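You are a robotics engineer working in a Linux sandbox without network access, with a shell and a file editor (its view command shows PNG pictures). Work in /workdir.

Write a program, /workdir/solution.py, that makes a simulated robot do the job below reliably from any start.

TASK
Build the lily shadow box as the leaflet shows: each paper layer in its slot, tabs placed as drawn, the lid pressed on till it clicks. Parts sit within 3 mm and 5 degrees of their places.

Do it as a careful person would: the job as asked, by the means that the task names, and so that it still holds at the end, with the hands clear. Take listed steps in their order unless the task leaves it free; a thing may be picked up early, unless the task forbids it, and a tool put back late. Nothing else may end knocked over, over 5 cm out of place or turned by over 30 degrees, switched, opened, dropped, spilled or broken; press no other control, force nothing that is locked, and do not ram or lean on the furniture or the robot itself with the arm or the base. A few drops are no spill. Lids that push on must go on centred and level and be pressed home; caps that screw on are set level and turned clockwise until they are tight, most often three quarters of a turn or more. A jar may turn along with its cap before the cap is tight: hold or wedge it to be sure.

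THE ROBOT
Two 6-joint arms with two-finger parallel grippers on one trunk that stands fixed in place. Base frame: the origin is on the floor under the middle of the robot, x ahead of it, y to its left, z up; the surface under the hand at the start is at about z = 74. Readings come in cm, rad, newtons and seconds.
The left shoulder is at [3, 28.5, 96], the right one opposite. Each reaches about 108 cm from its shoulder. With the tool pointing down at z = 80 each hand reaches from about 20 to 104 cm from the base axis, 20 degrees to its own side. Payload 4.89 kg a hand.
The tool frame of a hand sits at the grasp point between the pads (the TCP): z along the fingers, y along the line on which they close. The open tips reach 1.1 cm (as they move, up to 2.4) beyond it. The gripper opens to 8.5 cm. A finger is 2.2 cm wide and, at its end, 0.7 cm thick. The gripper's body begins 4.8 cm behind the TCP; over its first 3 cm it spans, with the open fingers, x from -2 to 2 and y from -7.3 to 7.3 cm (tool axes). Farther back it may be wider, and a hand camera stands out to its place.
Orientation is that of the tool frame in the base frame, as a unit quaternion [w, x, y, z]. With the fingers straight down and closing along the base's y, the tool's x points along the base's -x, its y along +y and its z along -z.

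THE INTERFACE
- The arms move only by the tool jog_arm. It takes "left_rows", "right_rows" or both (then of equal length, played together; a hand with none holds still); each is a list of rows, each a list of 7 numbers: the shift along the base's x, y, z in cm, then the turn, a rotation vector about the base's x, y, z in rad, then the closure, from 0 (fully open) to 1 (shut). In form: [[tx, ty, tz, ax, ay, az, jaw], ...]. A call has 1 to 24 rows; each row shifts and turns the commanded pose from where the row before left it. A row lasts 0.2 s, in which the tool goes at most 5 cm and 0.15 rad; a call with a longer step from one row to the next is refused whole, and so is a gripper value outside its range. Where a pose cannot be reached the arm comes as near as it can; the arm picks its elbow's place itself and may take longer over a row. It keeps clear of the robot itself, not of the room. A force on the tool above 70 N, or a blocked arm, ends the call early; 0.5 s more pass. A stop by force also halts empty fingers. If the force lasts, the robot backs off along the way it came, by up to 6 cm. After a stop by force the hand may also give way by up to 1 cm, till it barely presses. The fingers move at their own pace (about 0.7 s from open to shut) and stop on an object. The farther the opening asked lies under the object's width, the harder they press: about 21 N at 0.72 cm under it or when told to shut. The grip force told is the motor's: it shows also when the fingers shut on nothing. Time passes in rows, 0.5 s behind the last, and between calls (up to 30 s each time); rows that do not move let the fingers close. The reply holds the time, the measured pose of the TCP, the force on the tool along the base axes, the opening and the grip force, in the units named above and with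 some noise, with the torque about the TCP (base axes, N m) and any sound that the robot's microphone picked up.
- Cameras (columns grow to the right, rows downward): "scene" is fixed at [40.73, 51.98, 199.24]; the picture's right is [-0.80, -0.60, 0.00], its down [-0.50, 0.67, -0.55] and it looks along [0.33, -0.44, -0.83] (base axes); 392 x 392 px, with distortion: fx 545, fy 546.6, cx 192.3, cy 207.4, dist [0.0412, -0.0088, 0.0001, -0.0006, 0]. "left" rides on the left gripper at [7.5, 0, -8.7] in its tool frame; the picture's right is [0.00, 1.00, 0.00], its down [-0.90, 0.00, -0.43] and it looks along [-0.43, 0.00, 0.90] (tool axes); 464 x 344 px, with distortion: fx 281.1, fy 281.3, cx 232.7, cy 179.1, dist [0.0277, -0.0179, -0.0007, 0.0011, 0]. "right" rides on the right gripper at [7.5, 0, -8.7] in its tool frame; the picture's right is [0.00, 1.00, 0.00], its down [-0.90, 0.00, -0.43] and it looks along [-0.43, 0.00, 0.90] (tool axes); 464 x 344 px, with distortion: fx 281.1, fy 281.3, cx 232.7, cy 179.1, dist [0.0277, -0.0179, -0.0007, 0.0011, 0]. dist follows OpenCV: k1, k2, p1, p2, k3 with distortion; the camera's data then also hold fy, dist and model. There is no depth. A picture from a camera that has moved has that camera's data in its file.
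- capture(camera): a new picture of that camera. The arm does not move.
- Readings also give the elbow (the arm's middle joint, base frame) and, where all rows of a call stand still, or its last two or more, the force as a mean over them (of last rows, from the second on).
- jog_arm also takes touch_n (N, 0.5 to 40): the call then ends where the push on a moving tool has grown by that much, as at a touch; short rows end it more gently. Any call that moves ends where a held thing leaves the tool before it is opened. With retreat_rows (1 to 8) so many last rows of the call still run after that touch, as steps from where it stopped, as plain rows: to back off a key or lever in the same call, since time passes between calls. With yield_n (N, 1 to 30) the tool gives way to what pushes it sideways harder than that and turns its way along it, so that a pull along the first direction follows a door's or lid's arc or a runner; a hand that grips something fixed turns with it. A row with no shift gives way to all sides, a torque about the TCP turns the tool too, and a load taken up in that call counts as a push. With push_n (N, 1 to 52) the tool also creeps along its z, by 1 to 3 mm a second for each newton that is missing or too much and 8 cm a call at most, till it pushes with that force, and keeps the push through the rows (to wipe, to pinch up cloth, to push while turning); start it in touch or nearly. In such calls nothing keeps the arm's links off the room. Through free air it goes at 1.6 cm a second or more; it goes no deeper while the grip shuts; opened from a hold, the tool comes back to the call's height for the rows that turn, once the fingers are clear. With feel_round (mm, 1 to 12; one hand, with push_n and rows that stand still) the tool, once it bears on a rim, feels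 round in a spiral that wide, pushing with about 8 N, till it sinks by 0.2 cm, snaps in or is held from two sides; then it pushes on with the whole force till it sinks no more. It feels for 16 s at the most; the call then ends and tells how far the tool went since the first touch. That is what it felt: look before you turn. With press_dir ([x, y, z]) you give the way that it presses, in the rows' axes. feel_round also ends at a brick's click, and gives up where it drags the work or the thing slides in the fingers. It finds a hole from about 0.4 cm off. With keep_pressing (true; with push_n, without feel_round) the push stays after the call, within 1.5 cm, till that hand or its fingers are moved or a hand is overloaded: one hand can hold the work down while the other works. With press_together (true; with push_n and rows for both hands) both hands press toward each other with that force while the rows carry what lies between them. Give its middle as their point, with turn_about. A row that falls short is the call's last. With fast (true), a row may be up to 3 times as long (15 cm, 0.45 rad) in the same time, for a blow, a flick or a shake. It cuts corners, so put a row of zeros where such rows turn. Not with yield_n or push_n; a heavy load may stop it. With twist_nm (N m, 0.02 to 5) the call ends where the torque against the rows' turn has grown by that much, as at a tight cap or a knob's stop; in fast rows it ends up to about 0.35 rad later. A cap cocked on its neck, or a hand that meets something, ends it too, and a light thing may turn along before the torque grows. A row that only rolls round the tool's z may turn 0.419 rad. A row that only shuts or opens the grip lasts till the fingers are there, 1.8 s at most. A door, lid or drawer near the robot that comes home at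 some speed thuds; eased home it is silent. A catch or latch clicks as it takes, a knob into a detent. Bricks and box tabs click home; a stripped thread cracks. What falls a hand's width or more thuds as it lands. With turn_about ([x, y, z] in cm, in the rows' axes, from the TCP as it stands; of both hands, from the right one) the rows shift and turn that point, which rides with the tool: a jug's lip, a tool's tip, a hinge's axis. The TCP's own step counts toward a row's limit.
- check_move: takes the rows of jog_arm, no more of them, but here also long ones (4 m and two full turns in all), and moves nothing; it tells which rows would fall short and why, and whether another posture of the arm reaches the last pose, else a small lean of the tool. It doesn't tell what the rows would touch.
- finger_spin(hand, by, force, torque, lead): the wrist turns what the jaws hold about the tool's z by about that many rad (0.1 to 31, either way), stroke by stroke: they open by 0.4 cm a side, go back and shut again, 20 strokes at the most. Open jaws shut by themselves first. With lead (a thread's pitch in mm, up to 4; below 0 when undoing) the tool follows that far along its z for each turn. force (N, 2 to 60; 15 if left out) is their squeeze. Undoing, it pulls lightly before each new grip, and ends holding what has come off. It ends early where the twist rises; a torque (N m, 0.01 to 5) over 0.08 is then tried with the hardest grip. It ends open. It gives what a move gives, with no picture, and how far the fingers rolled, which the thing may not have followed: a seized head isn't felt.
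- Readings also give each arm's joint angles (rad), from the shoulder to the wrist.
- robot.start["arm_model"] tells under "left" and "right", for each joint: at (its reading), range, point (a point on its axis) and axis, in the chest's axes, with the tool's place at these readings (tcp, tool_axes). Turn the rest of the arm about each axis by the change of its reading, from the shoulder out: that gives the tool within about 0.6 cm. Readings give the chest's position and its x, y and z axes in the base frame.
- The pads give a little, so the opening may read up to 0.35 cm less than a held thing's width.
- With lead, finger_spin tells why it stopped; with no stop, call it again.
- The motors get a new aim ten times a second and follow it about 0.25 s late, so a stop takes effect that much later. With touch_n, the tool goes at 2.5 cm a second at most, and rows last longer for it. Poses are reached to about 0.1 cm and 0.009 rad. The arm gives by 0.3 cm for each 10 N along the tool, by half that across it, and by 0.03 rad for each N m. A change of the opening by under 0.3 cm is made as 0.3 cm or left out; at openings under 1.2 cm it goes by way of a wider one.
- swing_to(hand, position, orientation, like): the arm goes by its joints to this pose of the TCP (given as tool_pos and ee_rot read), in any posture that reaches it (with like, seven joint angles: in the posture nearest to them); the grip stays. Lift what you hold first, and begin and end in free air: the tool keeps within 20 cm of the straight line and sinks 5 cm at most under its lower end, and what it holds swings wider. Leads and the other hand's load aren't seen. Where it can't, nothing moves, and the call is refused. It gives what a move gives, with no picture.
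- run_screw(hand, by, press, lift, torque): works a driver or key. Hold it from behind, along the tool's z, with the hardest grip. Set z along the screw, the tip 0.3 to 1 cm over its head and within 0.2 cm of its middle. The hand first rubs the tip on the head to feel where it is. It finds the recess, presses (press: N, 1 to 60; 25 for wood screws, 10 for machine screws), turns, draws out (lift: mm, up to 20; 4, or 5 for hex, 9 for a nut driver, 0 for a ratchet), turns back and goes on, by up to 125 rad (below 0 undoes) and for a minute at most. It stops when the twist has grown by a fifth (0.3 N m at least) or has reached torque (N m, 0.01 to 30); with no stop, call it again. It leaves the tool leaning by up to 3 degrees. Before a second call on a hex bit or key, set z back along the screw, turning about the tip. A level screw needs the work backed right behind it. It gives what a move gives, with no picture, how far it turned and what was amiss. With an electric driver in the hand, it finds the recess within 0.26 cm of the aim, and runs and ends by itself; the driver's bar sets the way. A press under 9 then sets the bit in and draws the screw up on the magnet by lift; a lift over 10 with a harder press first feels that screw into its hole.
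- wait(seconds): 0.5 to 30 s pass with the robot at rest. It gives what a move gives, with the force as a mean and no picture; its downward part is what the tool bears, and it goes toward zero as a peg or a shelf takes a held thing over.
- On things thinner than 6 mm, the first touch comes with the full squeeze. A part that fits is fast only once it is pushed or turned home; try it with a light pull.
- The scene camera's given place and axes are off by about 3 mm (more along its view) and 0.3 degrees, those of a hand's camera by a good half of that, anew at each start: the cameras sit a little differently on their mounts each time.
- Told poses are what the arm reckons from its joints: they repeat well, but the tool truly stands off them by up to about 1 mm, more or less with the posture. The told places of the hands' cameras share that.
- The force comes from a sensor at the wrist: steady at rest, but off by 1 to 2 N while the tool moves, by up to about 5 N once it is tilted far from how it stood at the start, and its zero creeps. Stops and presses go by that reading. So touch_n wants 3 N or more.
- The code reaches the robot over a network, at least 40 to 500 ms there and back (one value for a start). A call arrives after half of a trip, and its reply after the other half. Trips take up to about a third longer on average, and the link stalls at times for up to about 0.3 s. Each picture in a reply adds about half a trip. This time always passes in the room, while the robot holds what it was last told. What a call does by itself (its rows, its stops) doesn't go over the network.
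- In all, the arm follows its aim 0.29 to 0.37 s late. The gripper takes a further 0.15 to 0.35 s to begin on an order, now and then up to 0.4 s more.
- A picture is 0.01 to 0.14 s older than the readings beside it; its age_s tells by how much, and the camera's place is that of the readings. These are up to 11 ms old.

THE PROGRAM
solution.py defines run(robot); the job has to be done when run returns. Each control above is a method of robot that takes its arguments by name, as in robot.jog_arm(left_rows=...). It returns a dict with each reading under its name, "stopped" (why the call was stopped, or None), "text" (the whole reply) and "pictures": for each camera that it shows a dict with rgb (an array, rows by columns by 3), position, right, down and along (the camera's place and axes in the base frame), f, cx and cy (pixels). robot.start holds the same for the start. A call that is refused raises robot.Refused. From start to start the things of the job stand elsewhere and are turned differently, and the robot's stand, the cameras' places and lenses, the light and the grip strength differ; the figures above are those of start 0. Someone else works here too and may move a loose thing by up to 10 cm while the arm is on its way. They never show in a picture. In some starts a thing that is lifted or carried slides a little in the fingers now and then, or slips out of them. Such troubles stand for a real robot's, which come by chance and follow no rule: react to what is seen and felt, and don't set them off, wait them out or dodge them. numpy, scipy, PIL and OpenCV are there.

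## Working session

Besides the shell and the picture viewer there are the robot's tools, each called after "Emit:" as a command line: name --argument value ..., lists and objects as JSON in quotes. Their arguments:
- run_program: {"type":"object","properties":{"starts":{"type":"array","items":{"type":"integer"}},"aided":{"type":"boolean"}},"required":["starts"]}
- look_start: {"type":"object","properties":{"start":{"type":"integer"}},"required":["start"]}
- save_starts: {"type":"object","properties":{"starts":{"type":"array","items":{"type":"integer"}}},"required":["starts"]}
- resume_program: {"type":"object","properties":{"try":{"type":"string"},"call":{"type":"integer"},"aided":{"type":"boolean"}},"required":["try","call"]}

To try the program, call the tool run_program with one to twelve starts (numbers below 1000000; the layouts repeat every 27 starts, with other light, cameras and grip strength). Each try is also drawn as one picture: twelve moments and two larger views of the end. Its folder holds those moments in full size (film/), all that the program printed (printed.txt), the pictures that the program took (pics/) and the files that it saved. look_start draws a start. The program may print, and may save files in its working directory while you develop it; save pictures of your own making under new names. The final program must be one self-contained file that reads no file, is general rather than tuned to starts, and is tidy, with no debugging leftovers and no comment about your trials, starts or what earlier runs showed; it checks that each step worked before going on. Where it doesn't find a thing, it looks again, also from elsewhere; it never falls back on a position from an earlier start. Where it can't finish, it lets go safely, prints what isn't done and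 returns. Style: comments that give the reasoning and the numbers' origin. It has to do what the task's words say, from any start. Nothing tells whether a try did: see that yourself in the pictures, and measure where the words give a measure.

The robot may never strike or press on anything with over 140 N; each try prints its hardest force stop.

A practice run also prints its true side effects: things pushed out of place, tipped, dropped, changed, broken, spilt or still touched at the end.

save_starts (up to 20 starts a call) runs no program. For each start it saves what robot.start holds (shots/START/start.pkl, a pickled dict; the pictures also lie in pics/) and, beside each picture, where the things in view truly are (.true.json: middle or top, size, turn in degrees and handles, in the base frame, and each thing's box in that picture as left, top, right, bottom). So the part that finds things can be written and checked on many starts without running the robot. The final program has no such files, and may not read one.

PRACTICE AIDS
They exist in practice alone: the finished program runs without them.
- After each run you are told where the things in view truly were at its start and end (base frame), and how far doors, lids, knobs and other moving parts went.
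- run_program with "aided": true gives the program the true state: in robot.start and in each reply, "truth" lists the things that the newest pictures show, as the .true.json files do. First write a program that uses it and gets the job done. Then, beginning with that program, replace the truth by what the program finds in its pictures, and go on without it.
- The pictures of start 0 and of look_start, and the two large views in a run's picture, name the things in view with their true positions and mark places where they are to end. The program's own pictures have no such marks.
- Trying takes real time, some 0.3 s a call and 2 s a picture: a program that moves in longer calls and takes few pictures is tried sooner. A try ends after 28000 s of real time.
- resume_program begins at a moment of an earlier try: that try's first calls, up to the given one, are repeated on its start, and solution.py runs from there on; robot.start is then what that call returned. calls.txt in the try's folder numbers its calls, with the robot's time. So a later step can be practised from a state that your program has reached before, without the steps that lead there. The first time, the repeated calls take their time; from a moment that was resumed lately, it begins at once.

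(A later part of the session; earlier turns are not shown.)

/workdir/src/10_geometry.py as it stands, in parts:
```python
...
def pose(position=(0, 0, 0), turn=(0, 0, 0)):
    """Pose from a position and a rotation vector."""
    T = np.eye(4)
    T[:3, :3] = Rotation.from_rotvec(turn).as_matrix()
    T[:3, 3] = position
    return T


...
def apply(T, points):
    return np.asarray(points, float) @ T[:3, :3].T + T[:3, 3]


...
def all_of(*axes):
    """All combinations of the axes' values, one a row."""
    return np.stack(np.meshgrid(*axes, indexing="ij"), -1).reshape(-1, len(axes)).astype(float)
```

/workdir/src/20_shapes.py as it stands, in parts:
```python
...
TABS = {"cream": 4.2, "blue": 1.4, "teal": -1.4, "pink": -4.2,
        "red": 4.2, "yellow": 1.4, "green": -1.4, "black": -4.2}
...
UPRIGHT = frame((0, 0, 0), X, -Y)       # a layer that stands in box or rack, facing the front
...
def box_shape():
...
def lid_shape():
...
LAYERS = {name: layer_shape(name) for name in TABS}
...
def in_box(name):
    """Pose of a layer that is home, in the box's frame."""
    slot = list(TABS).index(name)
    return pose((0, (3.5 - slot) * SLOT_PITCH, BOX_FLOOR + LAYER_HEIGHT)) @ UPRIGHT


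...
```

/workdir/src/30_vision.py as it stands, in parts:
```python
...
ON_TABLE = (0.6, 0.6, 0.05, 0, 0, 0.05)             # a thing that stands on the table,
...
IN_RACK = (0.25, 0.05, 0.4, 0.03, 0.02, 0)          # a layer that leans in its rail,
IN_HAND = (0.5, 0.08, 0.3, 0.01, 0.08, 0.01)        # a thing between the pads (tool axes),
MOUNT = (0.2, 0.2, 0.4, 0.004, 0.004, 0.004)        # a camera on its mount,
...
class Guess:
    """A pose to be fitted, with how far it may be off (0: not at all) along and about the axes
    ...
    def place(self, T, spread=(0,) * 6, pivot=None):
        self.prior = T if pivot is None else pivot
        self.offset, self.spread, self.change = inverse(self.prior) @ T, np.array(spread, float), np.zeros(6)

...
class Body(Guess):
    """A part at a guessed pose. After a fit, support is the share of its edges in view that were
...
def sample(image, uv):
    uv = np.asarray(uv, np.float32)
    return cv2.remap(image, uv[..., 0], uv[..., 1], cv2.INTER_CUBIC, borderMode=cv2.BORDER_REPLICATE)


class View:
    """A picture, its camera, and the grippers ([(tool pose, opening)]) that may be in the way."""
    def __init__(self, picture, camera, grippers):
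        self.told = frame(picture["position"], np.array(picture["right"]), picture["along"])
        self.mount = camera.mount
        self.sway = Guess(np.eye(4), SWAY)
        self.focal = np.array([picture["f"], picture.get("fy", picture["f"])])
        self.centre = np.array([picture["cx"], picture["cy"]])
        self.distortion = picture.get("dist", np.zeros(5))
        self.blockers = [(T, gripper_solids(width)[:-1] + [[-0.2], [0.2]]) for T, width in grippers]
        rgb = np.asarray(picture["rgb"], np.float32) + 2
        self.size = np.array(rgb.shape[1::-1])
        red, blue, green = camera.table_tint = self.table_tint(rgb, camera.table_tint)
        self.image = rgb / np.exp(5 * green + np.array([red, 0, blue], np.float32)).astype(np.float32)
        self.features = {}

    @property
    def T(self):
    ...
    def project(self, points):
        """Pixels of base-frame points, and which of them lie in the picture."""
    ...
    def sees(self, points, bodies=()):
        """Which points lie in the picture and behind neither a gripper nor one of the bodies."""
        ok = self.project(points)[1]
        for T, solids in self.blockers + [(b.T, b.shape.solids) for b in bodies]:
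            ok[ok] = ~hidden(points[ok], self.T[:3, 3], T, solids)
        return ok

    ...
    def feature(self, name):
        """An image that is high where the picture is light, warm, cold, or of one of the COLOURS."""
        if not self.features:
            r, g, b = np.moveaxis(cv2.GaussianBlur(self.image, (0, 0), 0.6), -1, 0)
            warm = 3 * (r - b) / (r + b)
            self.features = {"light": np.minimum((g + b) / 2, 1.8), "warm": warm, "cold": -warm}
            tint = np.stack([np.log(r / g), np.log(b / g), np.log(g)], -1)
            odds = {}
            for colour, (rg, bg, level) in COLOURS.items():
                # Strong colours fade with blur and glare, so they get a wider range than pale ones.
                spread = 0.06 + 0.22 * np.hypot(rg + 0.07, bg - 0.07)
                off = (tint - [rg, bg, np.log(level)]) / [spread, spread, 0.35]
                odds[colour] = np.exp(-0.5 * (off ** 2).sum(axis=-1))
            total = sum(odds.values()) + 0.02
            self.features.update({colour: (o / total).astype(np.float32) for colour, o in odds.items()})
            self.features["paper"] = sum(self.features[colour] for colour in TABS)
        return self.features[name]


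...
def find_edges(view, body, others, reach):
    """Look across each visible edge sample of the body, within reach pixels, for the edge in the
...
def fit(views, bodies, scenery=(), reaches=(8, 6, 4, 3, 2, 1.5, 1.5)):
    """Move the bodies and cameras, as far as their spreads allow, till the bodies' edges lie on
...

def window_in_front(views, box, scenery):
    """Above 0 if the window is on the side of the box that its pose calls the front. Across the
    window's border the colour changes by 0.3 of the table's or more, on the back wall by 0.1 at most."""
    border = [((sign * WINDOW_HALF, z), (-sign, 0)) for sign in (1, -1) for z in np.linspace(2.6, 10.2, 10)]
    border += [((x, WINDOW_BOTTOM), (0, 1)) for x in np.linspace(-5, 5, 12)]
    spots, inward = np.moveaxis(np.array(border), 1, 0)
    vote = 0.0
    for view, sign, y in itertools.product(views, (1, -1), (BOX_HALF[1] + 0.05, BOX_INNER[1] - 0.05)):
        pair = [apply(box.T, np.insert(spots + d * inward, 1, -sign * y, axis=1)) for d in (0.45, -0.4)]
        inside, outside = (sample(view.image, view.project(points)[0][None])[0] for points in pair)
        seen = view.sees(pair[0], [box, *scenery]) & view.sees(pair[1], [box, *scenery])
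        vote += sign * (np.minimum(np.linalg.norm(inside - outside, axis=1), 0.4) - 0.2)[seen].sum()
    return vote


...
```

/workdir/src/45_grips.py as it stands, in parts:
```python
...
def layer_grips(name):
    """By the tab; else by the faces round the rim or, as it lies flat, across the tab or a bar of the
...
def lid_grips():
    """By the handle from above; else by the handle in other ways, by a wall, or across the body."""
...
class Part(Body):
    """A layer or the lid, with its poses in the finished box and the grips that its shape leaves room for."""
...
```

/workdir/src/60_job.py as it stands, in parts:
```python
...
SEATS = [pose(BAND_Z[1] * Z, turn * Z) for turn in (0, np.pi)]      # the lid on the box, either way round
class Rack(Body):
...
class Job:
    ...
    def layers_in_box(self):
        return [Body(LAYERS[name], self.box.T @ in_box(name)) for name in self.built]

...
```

View /workdir/view/a.png

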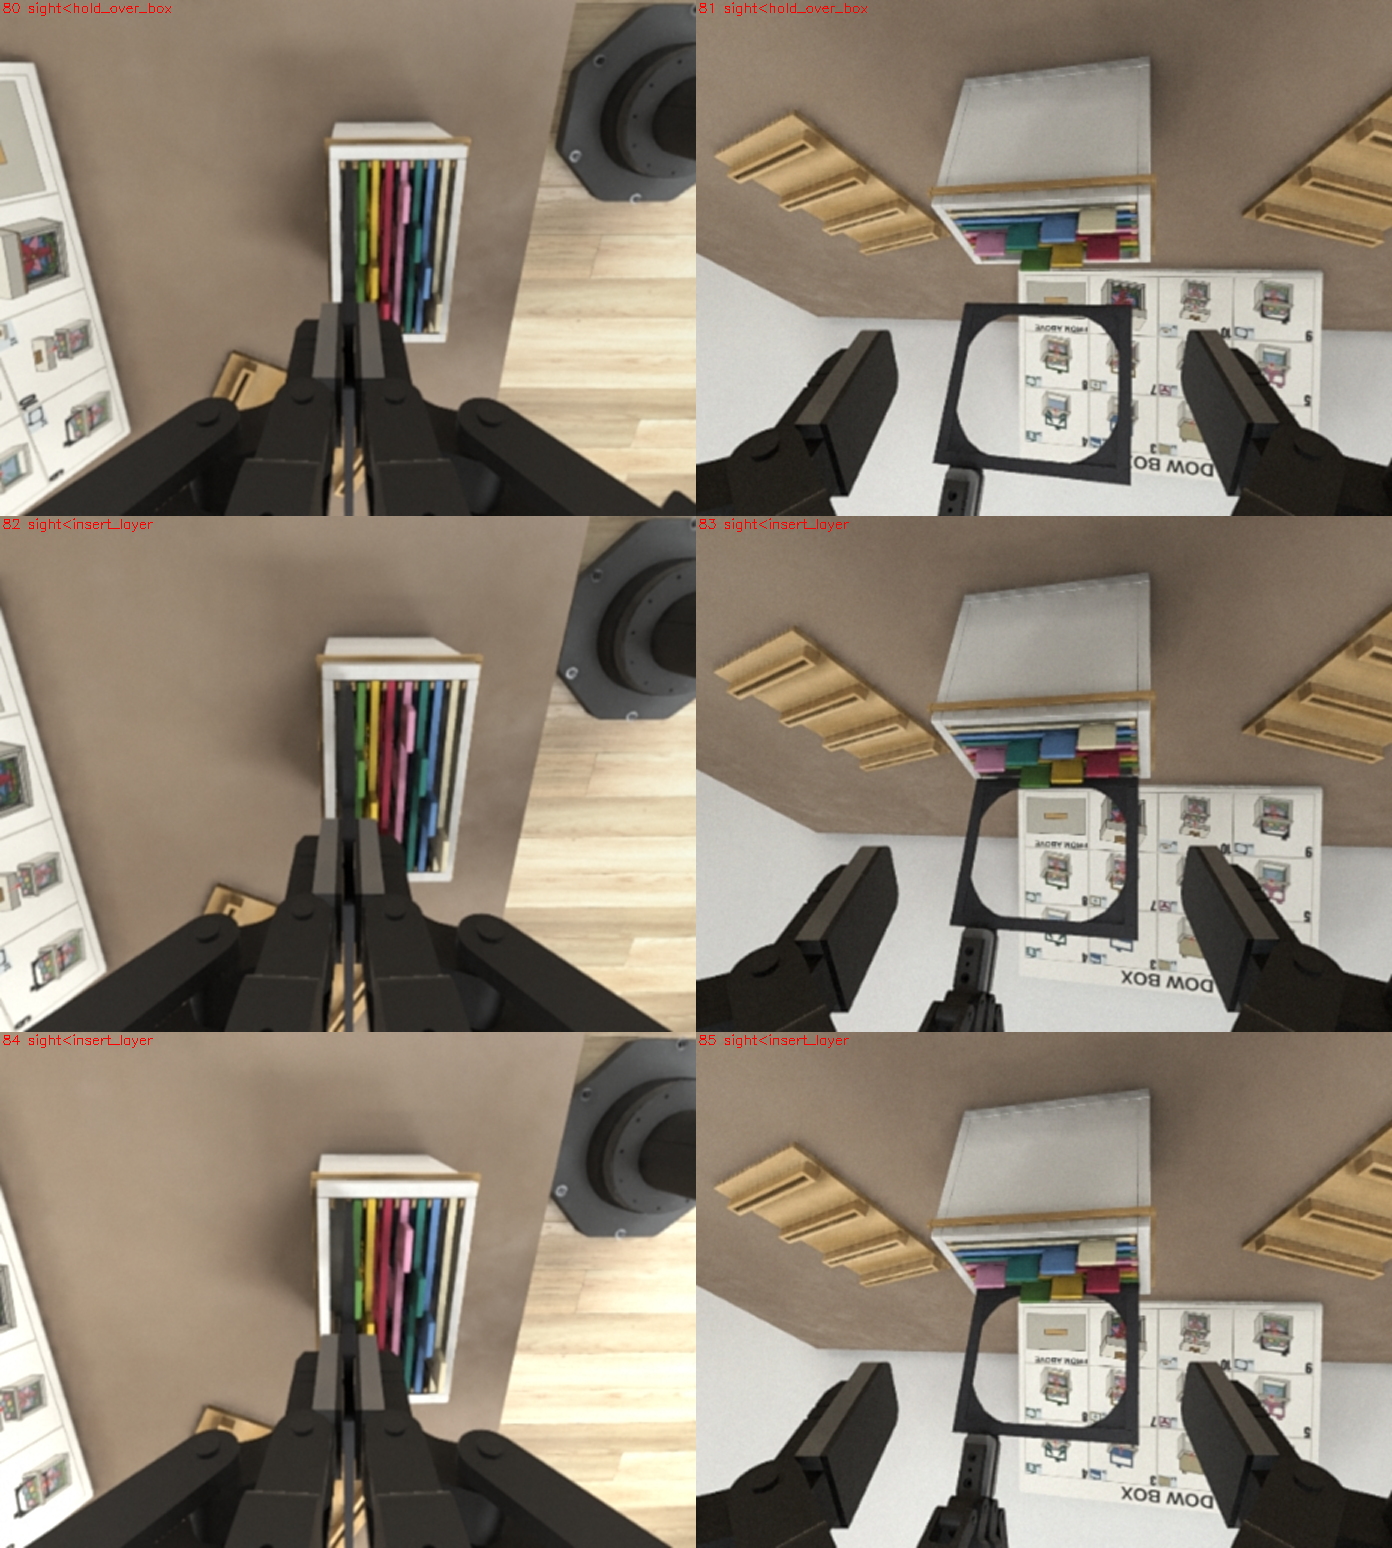

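```bash
cd /workdir; cat > dev/rp.py <<'E'
# offline replay helpers
import pickle,json,glob,sys,time,os
for f in sorted(glob.glob('/workdir/src/[1-9]*.py')): exec(open(f).read())
np.set_printoptions(precision=2, suppress=True, linewidth=200)
VERB=[False]
def log(*a):
    if VERB[0]: print(*a)
def qT(p,q):
    T=np.eye(4); T[:3,:3]=Rotation.from_quat([q[1],q[2],q[3],q[0]]).as_matrix(); T[:3,3]=p; return T
def grippers(r): return [(qT(r[h+'_tool_pos'],r[h+'_ee_rot']),r[h+'_grip_width']) for h in ('left','right')]
def trueT(t):
    c=np.array(t['centre']); T=pose(c,np.radians(t['yaw'])*Z)
    if 'layer' in t['name']: return T@pose((0,0,6.8))@UPRIGHT
    return T@pose((0,0,-t['size'][2]/2))
def load(run): return pickle.load(open(run+'/shots.pkl','rb')),pickle.load(open(run+'/states.pkl','rb'))
class FakeRobot:
    Refused=RuntimeError
    def __init__(s,start): s.start=start
_parts={}
def part_of(name,T):
    if name not in _parts:
        n=name.split()[0]
        _parts[name]=Part('lid',lid_shape(),T,SEATS,lid_grips()) if n=='lid' else Part(name,LAYERS[n],T,[in_box(n)],layer_grips(n))
    _parts[name].place(T,ON_TABLE); return _parts[name]
def restore(st,read,job=None):
    job=job or Job(FakeRobot(read))
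    job.box=Body(box_shape(),st['box'],ON_TABLE); job.lid=part_of('lid',st['lid']); job.table=st['table']; job.built=list(st['built']); job.closed=st['closed']
    job.layer=st['layer'] and part_of(*st['layer'])
    job.racks=[]
    for T,l,p in st['racks']:
        r=Rack(T); r.layers=dict(l); r.pulled=p.copy(); job.racks.append(r)
    for n,(M,tint,c) in st['cams'].items():
        a=job.arms[n]; a.camera.mount=Guess(M); a.camera.table_tint=tint; a.closure=c
    return job
def view(job,s): return View(s,job.arms[s['cam']].camera,grippers(s['read']))
def truth(s,name):
    key='shadow box lid' if name=='lid' else 'shadow box' if name=='box' else name.split()[0]+' paper layer'
    return next((t for t in s['truth'] or [] if t['name']==key),None)
Job.nm=lambda s,b:''; Job.err=lambda s,b:''; Job.off=lambda s,p,T:apply(T,p.shape.middle)
def draw(view,bodies,sc=2,reach=1.5,scenery=()):
    im=np.clip(view.image*np.array([160,140,120]),0,255).astype(np.uint8)[...,::-1]
    im=cv2.resize(im,None,fx=sc,fy=sc,interpolation=cv2.INTER_CUBIC)
    for b in bodies:
        P,n,o,w,l=find_edges(view,b,[x for x in [*bodies,*scenery] if x is not b],reach)
        if not len(P): continue
        uv=view.project(P)[0]
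        for p,oo,ww in zip(uv,o,w):
            cv2.circle(im,tuple(np.round(((p+.5)*sc-.5)*16).astype(int)),20,(0,255,0) if abs(oo)<.7 and ww>.3 else (0,0,255),-1,cv2.LINE_AA,4)
    return im
def tile(ims,cols,out):
    H=max(i.shape[0] for i in ims);W=max(i.shape[1] for i in ims)
    o=np.zeros(((len(ims)+cols-1)//cols*H,cols*W,3),np.uint8)
    for k,i in enumerate(ims): o[k//cols*H:k//cols*H+i.shape[0],k%cols*W:k%cols*W+i.shape[1]]=i
    cv2.imwrite(out,o)
E
cat > dev/t30.py <<'E'
exec(open('/workdir/dev/rp.py').read())
run=sys.argv[1]; S,ST=load(run); ims=[]
for k,s in enumerate(S):
    if s['tag'].startswith('is_home') or s['tag'].startswith('<listcomp'):
        if s['cam']!='left': continue
        st=[x for n,x in ST if x['shots']<=k][-1]; nx=[x for n,x in ST if x['shots']>k]
        job=restore(st,s['read'])
        if nx: job.box.place(nx[0]['box'],ON_TABLE)
        if len(job.built)==8: continue
        name=list(TABS)[len(job.built)]
        V=[view(job,S[k]),view(job,S[k+1])]
        part=Body(LAYERS[name],job.box.T@in_box(name),(0.4, 0.4, 0.4, 0.005, 0.005, 0.01))
        fit(V,[job.box,part],job.layers_in_box(),reaches=(6,4,3,2,1.5,1.5))
        print(k,name,'%.2f %.0f'%(part.support,part.seen),part.change[:3],part.change[3:]*100)
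        if name in sys.argv[2:] and len(ims)<4: ims+=[draw(v,[part],3,scenery=[job.box,*job.layers_in_box()])[150:750,350:1050] for v in V]
if ims: tile(ims,2,'view/a.png')
E
python3 dev/t30.py runs/017_start11 red
```

```text
21 cream 0.96 285 [ 0.1  -0.02 -0.04] [0.17 0.45 0.14]
30 blue 0.92 436 [-0.08  0.14 -0.05] [ 0.01  0.01 -1.04]
39 teal 0.92 435 [ 0.07  0.29 -0.04] [ 0.08 -0.08 -0.18]
48 pink 0.92 280 [0.03 0.01 0.02] [ 0.03  0.46 -0.04]
57 red 0.91 431 [0.04 0.32 0.01] [ 0.02 -0.18  0.74]
74 red 0.94 442 [-0.06  0.36  0.04] [0.01 0.19 0.09]
91 red 0.79 200 [ 0.22 -0.01 -0.43] [0.13 0.15 0.13]
111 red 0.63 164 [ 0.2   0.04 -0.45] [0.13 0.03 0.06]
```

View /workdir/view/a.png

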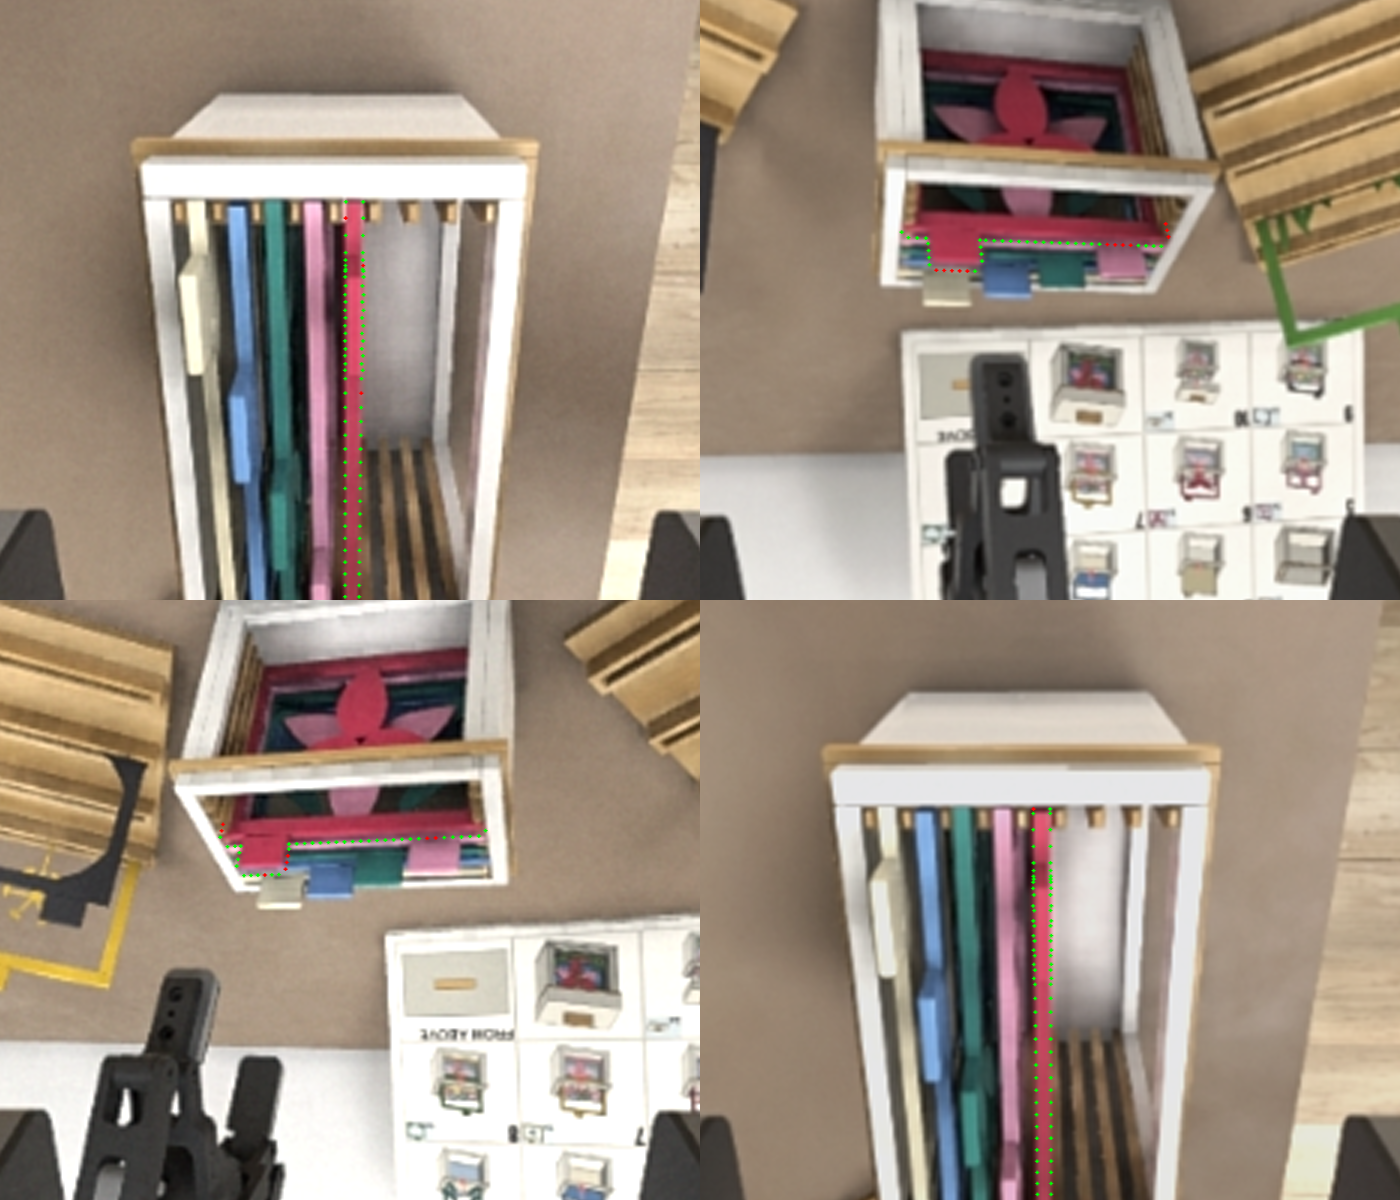

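```bash
cd /workdir; grep -n "IN_HAND" -r old/src_013/ | head; grep -n -A22 "def sight" old/src_013/*.py | cut -d- -f3- | head -50; grep -h "sight" runs/017_start{2,3,11,19,25}/log.txt | grep "layer 0 " | python3 -c "
import sys,re,numpy as np,collections
D=collections.defaultdict(list)
for l in sys.stdin:
    n=l.split()[2]; a=re.findall(r'\[([-0-9. e]+)\]',l); D[n].append([*map(float,a[0].split()),*map(float,a[1].split())])
np.set_printoptions(precision=3,suppress=True,linewidth=200)
for n,a in D.items(): print(n,len(a),'rms',np.sqrt((np.array(a)**2).mean(0)),'max',np.abs(a).max(0)[[1,3,5]])
"
```

```text
old/src_013/60_job.py:6:IN_HAND = (0.5, 0.3, 0.08, 0.01, 0.01, 0.08)        # of one that can slide between the pads,
old/src_013/60_job.py:284:        layer = Body(LAYERS[name], arm.T @ inverse(grip), IN_HAND)
old/src_013/60_job.py:281:    def sight_layer(self, name, arm, grip):
        """Fit the held layer and the box in the pictures of both hands. Returns the grip as it now is."""
        views = [self.look(arm), self.look(arm.other)]
        layer = Body(LAYERS[name], arm.T @ inverse(grip), IN_HAND)
        self.box.place(on_table(place_of(self.box.T)), ON_TABLE)
        fit(views, [self.box, layer], self.layers_in_box())
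        log('  sight',name,'box %.2f layer %.2f'%(self.box.support,layer.support),self.box.change[[0,1,5]],layer.change,'off',self.layer_off(name,layer.T))
        return inverse(layer.T) @ arm.T

    def layer_off(self, name, T):
        """How far the layer's foot is from home, across the box, upward and toward the window, at its worse corner."""
        corners = np.array([(sign * LAYER_HALF, -LAYER_HEIGHT, 0) for sign in (1, -1)])
        off = apply(inverse(self.box.T @ in_box(name)) @ T, corners) - corners
        return off[np.abs(off).argmax(axis=0), range(3)]

    def insert_layer(self, name, arm):
        grip = tab_grip(name)

        def over(rise):
            return self.box.T @ shifted(in_box(name), rise * Z) @ grip

        def off():
            return self.layer_off(name, arm.T @ inverse(grip))
cream 15 rms [0.175 0.024 0.122 0.003 0.005 0.004 0.067 0.061 0.123] max [0.07 0.01 0.01]
blue 15 rms [0.148 0.018 0.139 0.    0.005 0.003 0.073 0.053 0.111] max [0.04 0.   0.01]
teal 15 rms [0.149 0.027 0.114 0.008 0.003 0.003 0.077 0.046 0.086] max [0.08 0.02 0.01]
pink 15 rms [0.196 0.021 0.168 0.    0.011 0.005 0.073 0.032 0.099] max [0.05 0.   0.01]
red 31 rms [0.153 0.03  0.207 0.008 0.052 0.004 0.065 0.053 0.09 ] max [0.09 0.03 0.01]
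yellow 12 rms [0.169 0.023 0.171 0.005 0.004 0.003 0.061 0.076 0.083] max [0.04 0.01 0.01]
green 15 rms [0.15  0.028 0.152 0.004 0.008 0.004 0.05  0.052 0.095] max [0.07 0.01 0.01]
black 12 rms [0.196 0.021 0.177 0.    0.009 0.    0.051 0.041 0.085] max [0.05 0.   0.  ]
```

```bash
cd /workdir; cat > dev/t31.py <<'E'
exec(open('/workdir/dev/rp.py').read())
def tab_shows(name,T,views,scenery):
    spots=all_of(TABS[name]+np.array([-0.7,0,0.7]),[-1.1,-0.5,0.7,1.2],[0])
    points=apply(T,spots)
    seen=np.array([v.sees(points,scenery) for v in views])
    shows=np.array([sample(v.feature(name),v.project(points)[0][None])[0] for v in views])
    r=((shows*seen).sum(0)/np.maximum(seen.sum(0),2))**2
    return r[spots[:,1]<0].mean()-r[spots[:,1]>0].mean()
F=pose(turn=np.pi*Y)
for run in sys.argv[1:]:
  S,ST=load(run); print(run)
  for k,s in enumerate(S):
    if s['tag'].startswith('is_home') and s['cam']=='left':
        st=[x for n,x in ST if x['shots']<=k][-1]; nx=[x for n,x in ST if x['shots']>k]
        job=restore(st,s['read'])
        if nx: job.box.place(nx[0]['box'],ON_TABLE)
        if len(job.built)==8: continue
        i=len(job.built); name=list(TABS)[i]
        V=[view(job,S[k]),view(job,S[k+1])]
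        sc=[job.box,*job.layers_in_box()]
        fit(V,[job.box],sc[1:])
        H=job.box.T@in_box(name)
        nxt=list(TABS)[i+1] if i<7 else None
        print('%3d %-6s home %.2f | slot+ %.2f slot- %.2f flip %.2f low.7 %.2f low1.5 %.2f low3 %.2f absent %.2f'%(k,name,*[tab_shows(name,T,V,sc) for T in (H,H@pose(0.9*Z),H@pose(-0.9*Z),H@F,H@pose(-0.7*Y),H@pose(-1.5*Y),H@pose(-3*Y))],tab_shows(nxt,job.box.T@in_box(nxt),V,sc+[Body(LAYERS[name],H)]) if nxt else 0))
E
python3 dev/t31.py runs/017_start{2,3,7,11,19,25}
```

```text
runs/017_start2
 21 cream  home 0.27 | slot+ 0.09 slot- 0.15 flip 0.12 low.7 0.13 low1.5 -0.10 low3 -0.37 absent 0.00
 30 blue   home 0.66 | slot+ 0.23 slot- 0.13 flip 0.00 low.7 0.41 low1.5 0.00 low3 -0.87 absent 0.00
 39 teal   home 0.69 | slot+ 0.24 slot- 0.12 flip 0.03 low.7 0.65 low1.5 -0.11 low3 -0.92 absent -0.00
 48 pink   home 0.69 | slot+ 0.17 slot- 0.18 flip 0.15 low.7 0.36 low1.5 -0.03 low3 -0.92 absent 0.00
 57 red    home 0.71 | slot+ 0.23 slot- 0.12 flip 0.22 low.7 0.58 low1.5 0.00 low3 -0.95 absent -0.00
 66 yellow home 0.69 | slot+ 0.22 slot- 0.12 flip 0.00 low.7 0.55 low1.5 -0.03 low3 -0.91 absent 0.00
 84 green  home 0.64 | slot+ 0.18 slot- 0.15 flip -0.02 low.7 0.44 low1.5 0.02 low3 -0.86 absent -0.01
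 93 black  home 0.66 | slot+ 0.24 slot- 0.12 flip 0.15 low.7 0.71 low1.5 -0.28 low3 -0.64 absent 0.00
runs/017_start3
 21 cream  home 0.18 | slot+ 0.13 slot- 0.15 flip 0.04 low.7 0.12 low1.5 -0.04 low3 -0.22 absent 0.00
 30 blue   home 0.63 | slot+ 0.21 slot- 0.15 flip 0.00 low.7 0.34 low1.5 -0.12 low3 -0.85 absent 0.00
 39 teal   home 0.68 | slot+ 0.23 slot- 0.13 flip 0.02 low.7 0.59 low1.5 0.01 low3 -0.90 absent -0.00
 48 pink   home 0.67 | slot+ 0.18 slot- 0.17 flip 0.13 low.7 0.38 low1.5 -0.01 low3 -0.90 absent 0.00
 57 red    home 0.70 | slot+ 0.21 slot- 0.13 flip 0.18 low.7 0.50 low1.5 0.01 low3 -0.93 absent -0.00
 66 yellow home 0.66 | slot+ 0.22 slot- 0.12 flip 0.00 low.7 0.55 low1.5 -0.00 low3 -0.87 absent 0.00
 75 green  home 0.61 | slot+ 0.21 slot- 0.12 flip -0.00 low.7 0.51 low1.5 -0.23 low3 -0.82 absent -0.01
 84 black  home 0.68 | slot+ 0.24 slot- 0.11 flip 0.15 low.7 0.71 low1.5 -0.31 low3 -0.63 absent 0.00
runs/017_start7
 21 cream  home 0.27 | slot+ 0.08 slot- 0.01 flip 0.03 low.7 0.02 low1.5 -0.34 low3 -0.25 absent 0.00
 30 blue   home 0.66 | slot+ 0.14 slot- 0.13 flip -0.00 low.7 0.31 low1.5 -0.34 low3 -0.63 absent -0.00
 41 teal   home 0.69 | slot+ 0.12 slot- 0.23 flip 0.00 low.7 0.55 low1.5 -0.34 low3 -0.64 absent -0.00
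 50 pink   home 0.60 | slot+ 0.25 slot- 0.09 flip 0.12 low.7 0.25 low1.5 -0.42 low3 -0.55 absent 0.00
 59 red    home 0.71 | slot+ 0.13 slot- 0.19 flip 0.13 low.7 0.39 low1.5 -0.55 low3 -0.59 absent -0.00
 68 yellow home 0.60 | slot+ 0.10 slot- 0.16 flip -0.00 low.7 0.48 low1.5 -0.60 low3 -0.46 absent -0.00
 77 green  home 0.61 | slot+ 0.12 slot- 0.22 flip 0.00 low.7 0.47 low1.5 -0.38 low3 -0.56 absent 0.00
102 black  home 0.66 | slot+ 0.09 slot- 0.21 flip 0.07 low.7 0.52 low1.5 -0.57 low3 -0.46 absent 0.00
runs/017_start11
 21 cream  home 0.14 | slot+ 0.11 slot- 0.15 flip 0.12 low.7 0.12 low1.5 -0.05 low3 -0.25 absent 0.00
 30 blue   home 0.64 | slot+ 0.22 slot- 0.14 flip -0.00 low.7 0.41 low1.5 0.01 low3 -0.86 absent 0.00
 39 teal   home 0.68 | slot+ 0.23 slot- 0.13 flip 0.02 low.7 0.57 low1.5 -0.00 low3 -0.91 absent -0.00
 48 pink   home 0.65 | slot+ 0.19 slot- 0.19 flip 0.12 low.7 0.40 low1.5 0.03 low3 -0.88 absent 0.00
 57 red    home 0.71 | slot+ 0.18 slot- 0.14 flip 0.21 low.7 0.38 low1.5 0.00 low3 -0.95 absent -0.00
 74 red    home 0.71 | slot+ 0.23 slot- 0.12 flip 0.22 low.7 0.58 low1.5 -0.47 low3 -0.94 absent -0.00
 91 red    home 0.72 | slot+ 0.21 slot- 0.09 flip 0.24 low.7 0.53 low1.5 -0.48 low3 -0.95 absent -0.00
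111 red    home 0.71 | slot+ 0.18 slot- 0.09 flip 0.26 low.7 0.50 low1.5 -0.00 low3 -0.95 absent -0.00
runs/017_start19
 21 cream  home 0.14 | slot+ 0.09 slot- 0.12 flip 0.10 low.7 0.11 low1.5 -0.08 low3 -0.19 absent 0.00
 30 blue   home 0.64 | slot+ 0.18 slot- 0.19 flip 0.00 low.7 0.34 low1.5 0.01 low3 -0.86 absent 0.00
 41 teal   home 0.68 | slot+ 0.23 slot- 0.13 flip 0.02 low.7 0.51 low1.5 -0.03 low3 -0.90 absent -0.00
 50 pink   home 0.68 | slot+ 0.15 slot- 0.18 flip 0.13 low.7 0.34 low1.5 -0.16 low3 -0.89 absent 0.00
 59 red    home 0.71 | slot+ 0.17 slot- 0.14 flip 0.29 low.7 0.40 low1.5 0.00 low3 -0.95 absent -0.00
 76 red    home 0.72 | slot+ 0.22 slot- 0.11 flip 0.32 low.7 0.44 low1.5 -0.02 low3 -0.94 absent -0.00
 93 red    home 0.71 | slot+ 0.22 slot- 0.12 flip 0.29 low.7 0.51 low1.5 -0.48 low3 -0.95 absent -0.00
104 yellow home 0.67 | slot+ 0.21 slot- 0.11 flip -0.00 low.7 0.47 low1.5 -0.31 low3 -0.88 absent 0.00
113 green  home 0.63 | slot+ 0.22 slot- 0.12 flip 0.01 low.7 0.55 low1.5 0.02 low3 -0.84 absent 0.00
130 green  home 0.63 | slot+ 0.17 slot- 0.16 flip 0.02 low.7 0.41 low1.5 0.02 low3 -0.84 absent -0.00
139 black  home 0.63 | slot+ 0.24 slot- 0.05 flip 0.14 low.7 0.71 low1.5 -0.36 low3 -0.72 absent 0.00
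runs/017_start25
 30 cream  home 0.24 | slot+ 0.06 slot- 0.01 flip 0.05 low.7 0.01 low1.5 -0.27 low3 -0.25 absent 0.00
 39 blue   home 0.64 | slot+ 0.12 slot- 0.18 flip -0.00 low.7 0.41 low1.5 -0.48 low3 -0.62 absent -0.00
 50 teal   home 0.69 | slot+ 0.13 slot- 0.21 flip 0.00 low.7 0.47 low1.5 -0.39 low3 -0.66 absent -0.00
 72 pink   home 0.66 | slot+ 0.22 slot- 0.08 flip 0.12 low.7 0.19 low1.5 -0.48 low3 -0.44 absent 0.00
 81 red    home 0.70 | slot+ 0.12 slot- 0.18 flip 0.12 low.7 0.42 low1.5 -0.53 low3 -0.67 absent -0.00
 90 yellow home 0.61 | slot+ 0.11 slot- 0.16 flip -0.00 low.7 0.53 low1.5 -0.51 low3 -0.49 absent -0.00
 99 green  home 0.63 | slot+ 0.15 slot- 0.17 flip 0.00 low.7 0.37 low1.5 -0.36 low3 -0.65 absent 0.01
108 black  home 0.68 | slot+ 0.11 slot- 0.20 flip 0.12 low.7 0.45 low1.5 -0.57 low3 -0.39 absent 0.00
```

```bash
cd /workdir; cat > dev/t32.py <<'E'
exec(open('/workdir/dev/rp.py').read())
ims=[]
for run in sys.argv[1:]:
  S,ST=load(run); print(run)
  for k,s in enumerate(S):
    if s['tag'].startswith('is_home') and s['cam']=='left':
        st=[x for n,x in ST if x['shots']<=k][-1]; nx=[x for n,x in ST if x['shots']>k]
        job=restore(st,s['read'])
        if nx: job.box.place(nx[0]['box'],ON_TABLE)
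        V=[view(job,S[k]),view(job,S[k+1])]
        fit(V,[job.box])
        H=job.box.T@in_box('cream')
        for v in V:
            P=np.concatenate([apply(H,[(4.2,-0.8,0),(0,-2.0,0),(0,-4,0)]),apply(job.box.T,[(7.1,0,12.8),(0,4.1,12.8),(0,4.41,7),(7.51,0,7)])])
            uv=v.project(P)[0]; c=sample(v.image,uv[None])[0]
            print(' | '.join('%.2f %.2f %.2f'%(np.log(r/g),np.log(b/g),g) for r,g,b in c))
            u,w=uv[0].astype(int); im=S[k+V.index(v)]['rgb'][max(w-50,0):w+50,max(u-60,0):u+60,::-1]; ims.append(cv2.resize(im,None,fx=3,fy=3,interpolation=cv2.INTER_CUBIC))
        break
tile(ims,4,'view/a.png')
E
python3 dev/t32.py runs/017_start{2,3,7,11,19,25}
```

```text
runs/017_start2
-0.09 -0.01 1.50 | -0.10 -0.01 1.58 | -0.09 -0.02 1.40 | -0.14 0.12 1.87 | -0.12 0.11 1.74 | -0.09 -0.02 1.40 | 0.10 -0.25 0.75
-0.14 0.04 1.74 | -0.09 0.00 1.61 | -0.10 0.00 1.62 | -0.15 0.14 1.76 | -0.13 0.13 1.72 | -0.12 0.13 1.66 | -0.10 0.10 1.50
runs/017_start3
-0.08 -0.02 1.49 | -0.11 0.01 1.62 | -0.08 -0.01 1.48 | -0.19 0.17 1.78 | -0.16 0.14 1.80 | -0.08 -0.01 1.50 | 0.07 -0.21 0.88
-0.13 0.14 1.60 | -0.13 0.10 1.61 | -0.13 0.12 1.61 | -0.13 0.19 1.60 | -0.13 0.18 1.58 | -0.13 0.15 1.60 | -0.10 0.10 1.47
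runs/017_start7
-0.09 -0.01 1.45 | -0.09 0.01 1.25 | 0.06 -0.25 0.84 | -0.13 0.14 1.91 | -0.13 0.13 1.80 | -0.11 0.12 1.60 | -0.03 0.00 1.22
-0.10 0.02 1.71 | -0.09 0.01 1.69 | -0.11 0.03 1.77 | -0.13 0.14 1.75 | -0.12 0.13 1.70 | -0.12 0.13 1.69 | -0.08 0.08 1.31
runs/017_start11
-0.07 -0.02 1.68 | -0.09 -0.00 1.72 | -0.08 -0.02 1.59 | -0.13 0.12 2.00 | -0.12 0.12 1.99 | -0.08 -0.02 1.57 | 0.07 -0.23 0.93
-0.14 0.14 1.70 | -0.14 0.07 1.70 | -0.14 0.08 1.69 | -0.14 0.16 1.70 | -0.14 0.16 1.69 | -0.13 0.13 1.69 | -0.09 0.10 1.54
runs/017_start19
-0.07 -0.02 1.40 | -0.08 -0.02 1.48 | -0.07 -0.02 1.39 | -0.13 0.15 1.77 | -0.10 0.12 1.67 | -0.08 -0.02 1.37 | 0.08 -0.22 0.86
-0.17 0.11 1.62 | -0.16 0.03 1.62 | -0.16 0.04 1.61 | -0.17 0.19 1.62 | -0.16 0.19 1.61 | -0.17 0.15 1.62 | -0.12 0.11 1.54
runs/017_start25
-0.08 -0.02 1.36 | -0.10 -0.02 1.05 | 0.08 -0.22 0.84 | -0.13 0.12 1.78 | -0.12 0.13 1.85 | -0.11 0.11 1.50 | -0.05 0.04 1.28
-0.10 0.02 1.69 | -0.10 0.03 1.66 | -0.11 0.04 1.71 | -0.12 0.14 1.71 | -0.12 0.15 1.70 | -0.13 0.13 1.63 | -0.08 0.10 1.35
```

View /workdir/view/a.png

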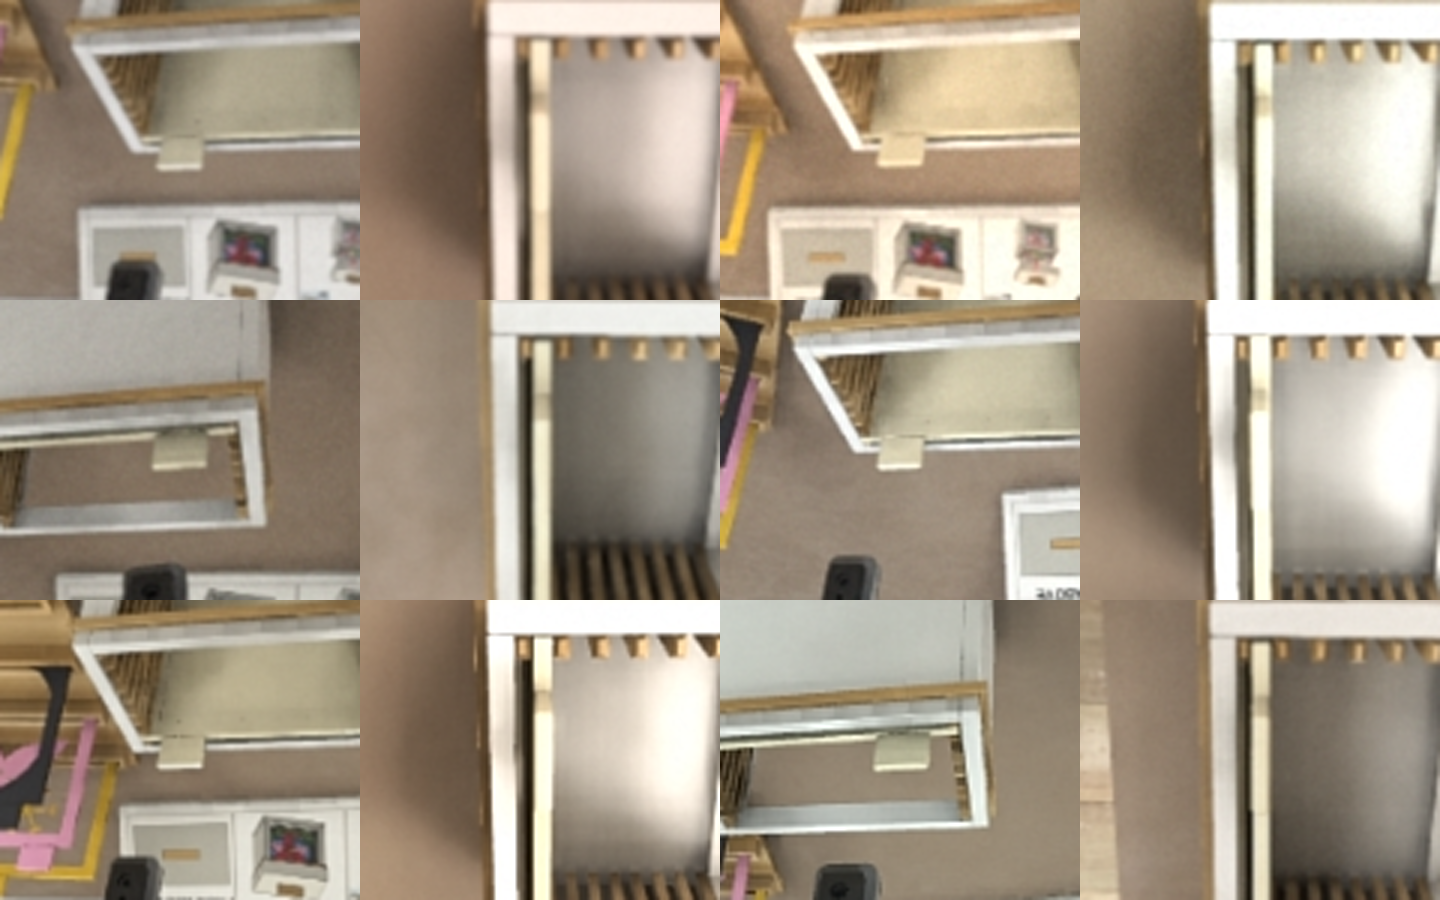

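```bash
cd /workdir; python3 - <<'E'
import re
def sub(f,a,b,n=1):
    s=open(f).read(); assert s.count(a)>=1,(f,a); assert n!=1 or s.count(a)==1,(f,a,s.count(a)); open(f,'w').write(s.replace(a,b))
V='src/30_vision.py'
sub(V,"IN_HAND = (0.5, 0.08, 0.3, 0.01, 0.08, 0.01)        # a thing between the pads (tool axes),",
"IN_SLOT = (0.08, 0, 0.2, 0.002, 0.03, 0)            # one that stands in the box,\nIN_HAND = (0.5, 0, 0.3, 0, 0.08, 0)                 # a thing that lies flat between the pads (tool axes),")
sub(V,"        self.features = {}\n\n    @property","        self.glare = rgb.max(axis=-1) > 248\n        self.features = {}\n\n    @property")
sub(V,"""            self.features["paper"]""","""            self.features["cream"] += self.features["white"] * self.glare     # overexposed, the two look alike
            self.features["paper"]""")
sub(V,"def window_in_front(",'''def tab_shows(name, T, views, scenery):
    """How clearly the views agree on the layer's colour at the tab of a layer at T, and not just above it.
    That is 0.25 or more where the layer is there, 0.08 at most if it is a slot off, raised or turned round."""

    def colour_at(heights):
        points = apply(T, all_of(TABS[name] + np.array([-0.7, 0, 0.7]), heights, [0]))
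        shares = [sample(v.feature(name), v.project(points)[0][None]).mean() for v in views if v.sees(points, scenery).all()]
        return np.quantile(shares, 0.25) ** 2 if len(shares) > 1 else 0

    return colour_at((-1.1, -0.5)) - colour_at((0.8, 1.3))


def window_in_front(''')
s=open('dev/t31.py').read(); s=s[:s.index('def tab_shows')]+s[s.index('F=pose'):]; open('dev/t31.py','w').write(s)
E
cat > dev/sub.py <<'E'
def sub(f,a,b):
    f='/workdir/src/'+f+'.py' if '/' not in f else f
    s=open(f).read(); assert s.count(a)==1,(f,a,s.count(a)); open(f,'w').write(s.replace(a,b))
def cut(f,a,b,new):
    f='/workdir/src/'+f+'.py' if '/' not in f else f
    s=open(f).read(); assert s.count(a)==1,(f,a,s.count(a)); i=s.index(a); j=s.index(b,i+1) if b else len(s); open(f,'w').write(s[:i]+new+s[j:])
E
python3 dev/t31.py runs/017_start{2,3,7,11,19,25} | grep -v runs > /tmp/o.txt; grep cream /tmp/o.txt; grep -v cream /tmp/o.txt | awk '{a[NR]=$4; if($7>m)m=$7; if($9>m2)m2=$9; if($11>m3)m3=$11; if($15>m4)m4=$15; if($19>m5)m5=$19; if(mn==""||$4<mn)mn=$4} END{print "min home",mn,"max",m,m2,m3,m4,m5}'
```

```text
 21 cream  home 0.43 | slot+ 0.05 slot- 0.06 flip 0.08 low.7 0.22 low1.5 -0.14 low3 -0.44 absent 0.00
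 21 cream  home 0.43 | slot+ 0.09 slot- 0.13 flip 0.22 low.7 0.26 low1.5 -0.65 low3 -0.43 absent 0.00
 21 cream  home 0.35 | slot+ 0.04 slot- 0.02 flip 0.01 low.7 0.10 low1.5 -0.46 low3 -0.20 absent 0.00
 21 cream  home 0.44 | slot+ 0.06 slot- 0.12 flip 0.10 low.7 0.21 low1.5 -0.58 low3 -0.52 absent 0.00
 21 cream  home 0.39 | slot+ 0.07 slot- 0.18 flip 0.11 low.7 0.20 low1.5 -0.46 low3 -0.35 absent 0.00
 30 cream  home 0.30 | slot+ 0.02 slot- 0.02 flip 0.00 low.7 0.09 low1.5 -0.47 low3 -0.19 absent 0.00
min home 0.69 max 0.09 0.07 0.20 0.06 
```

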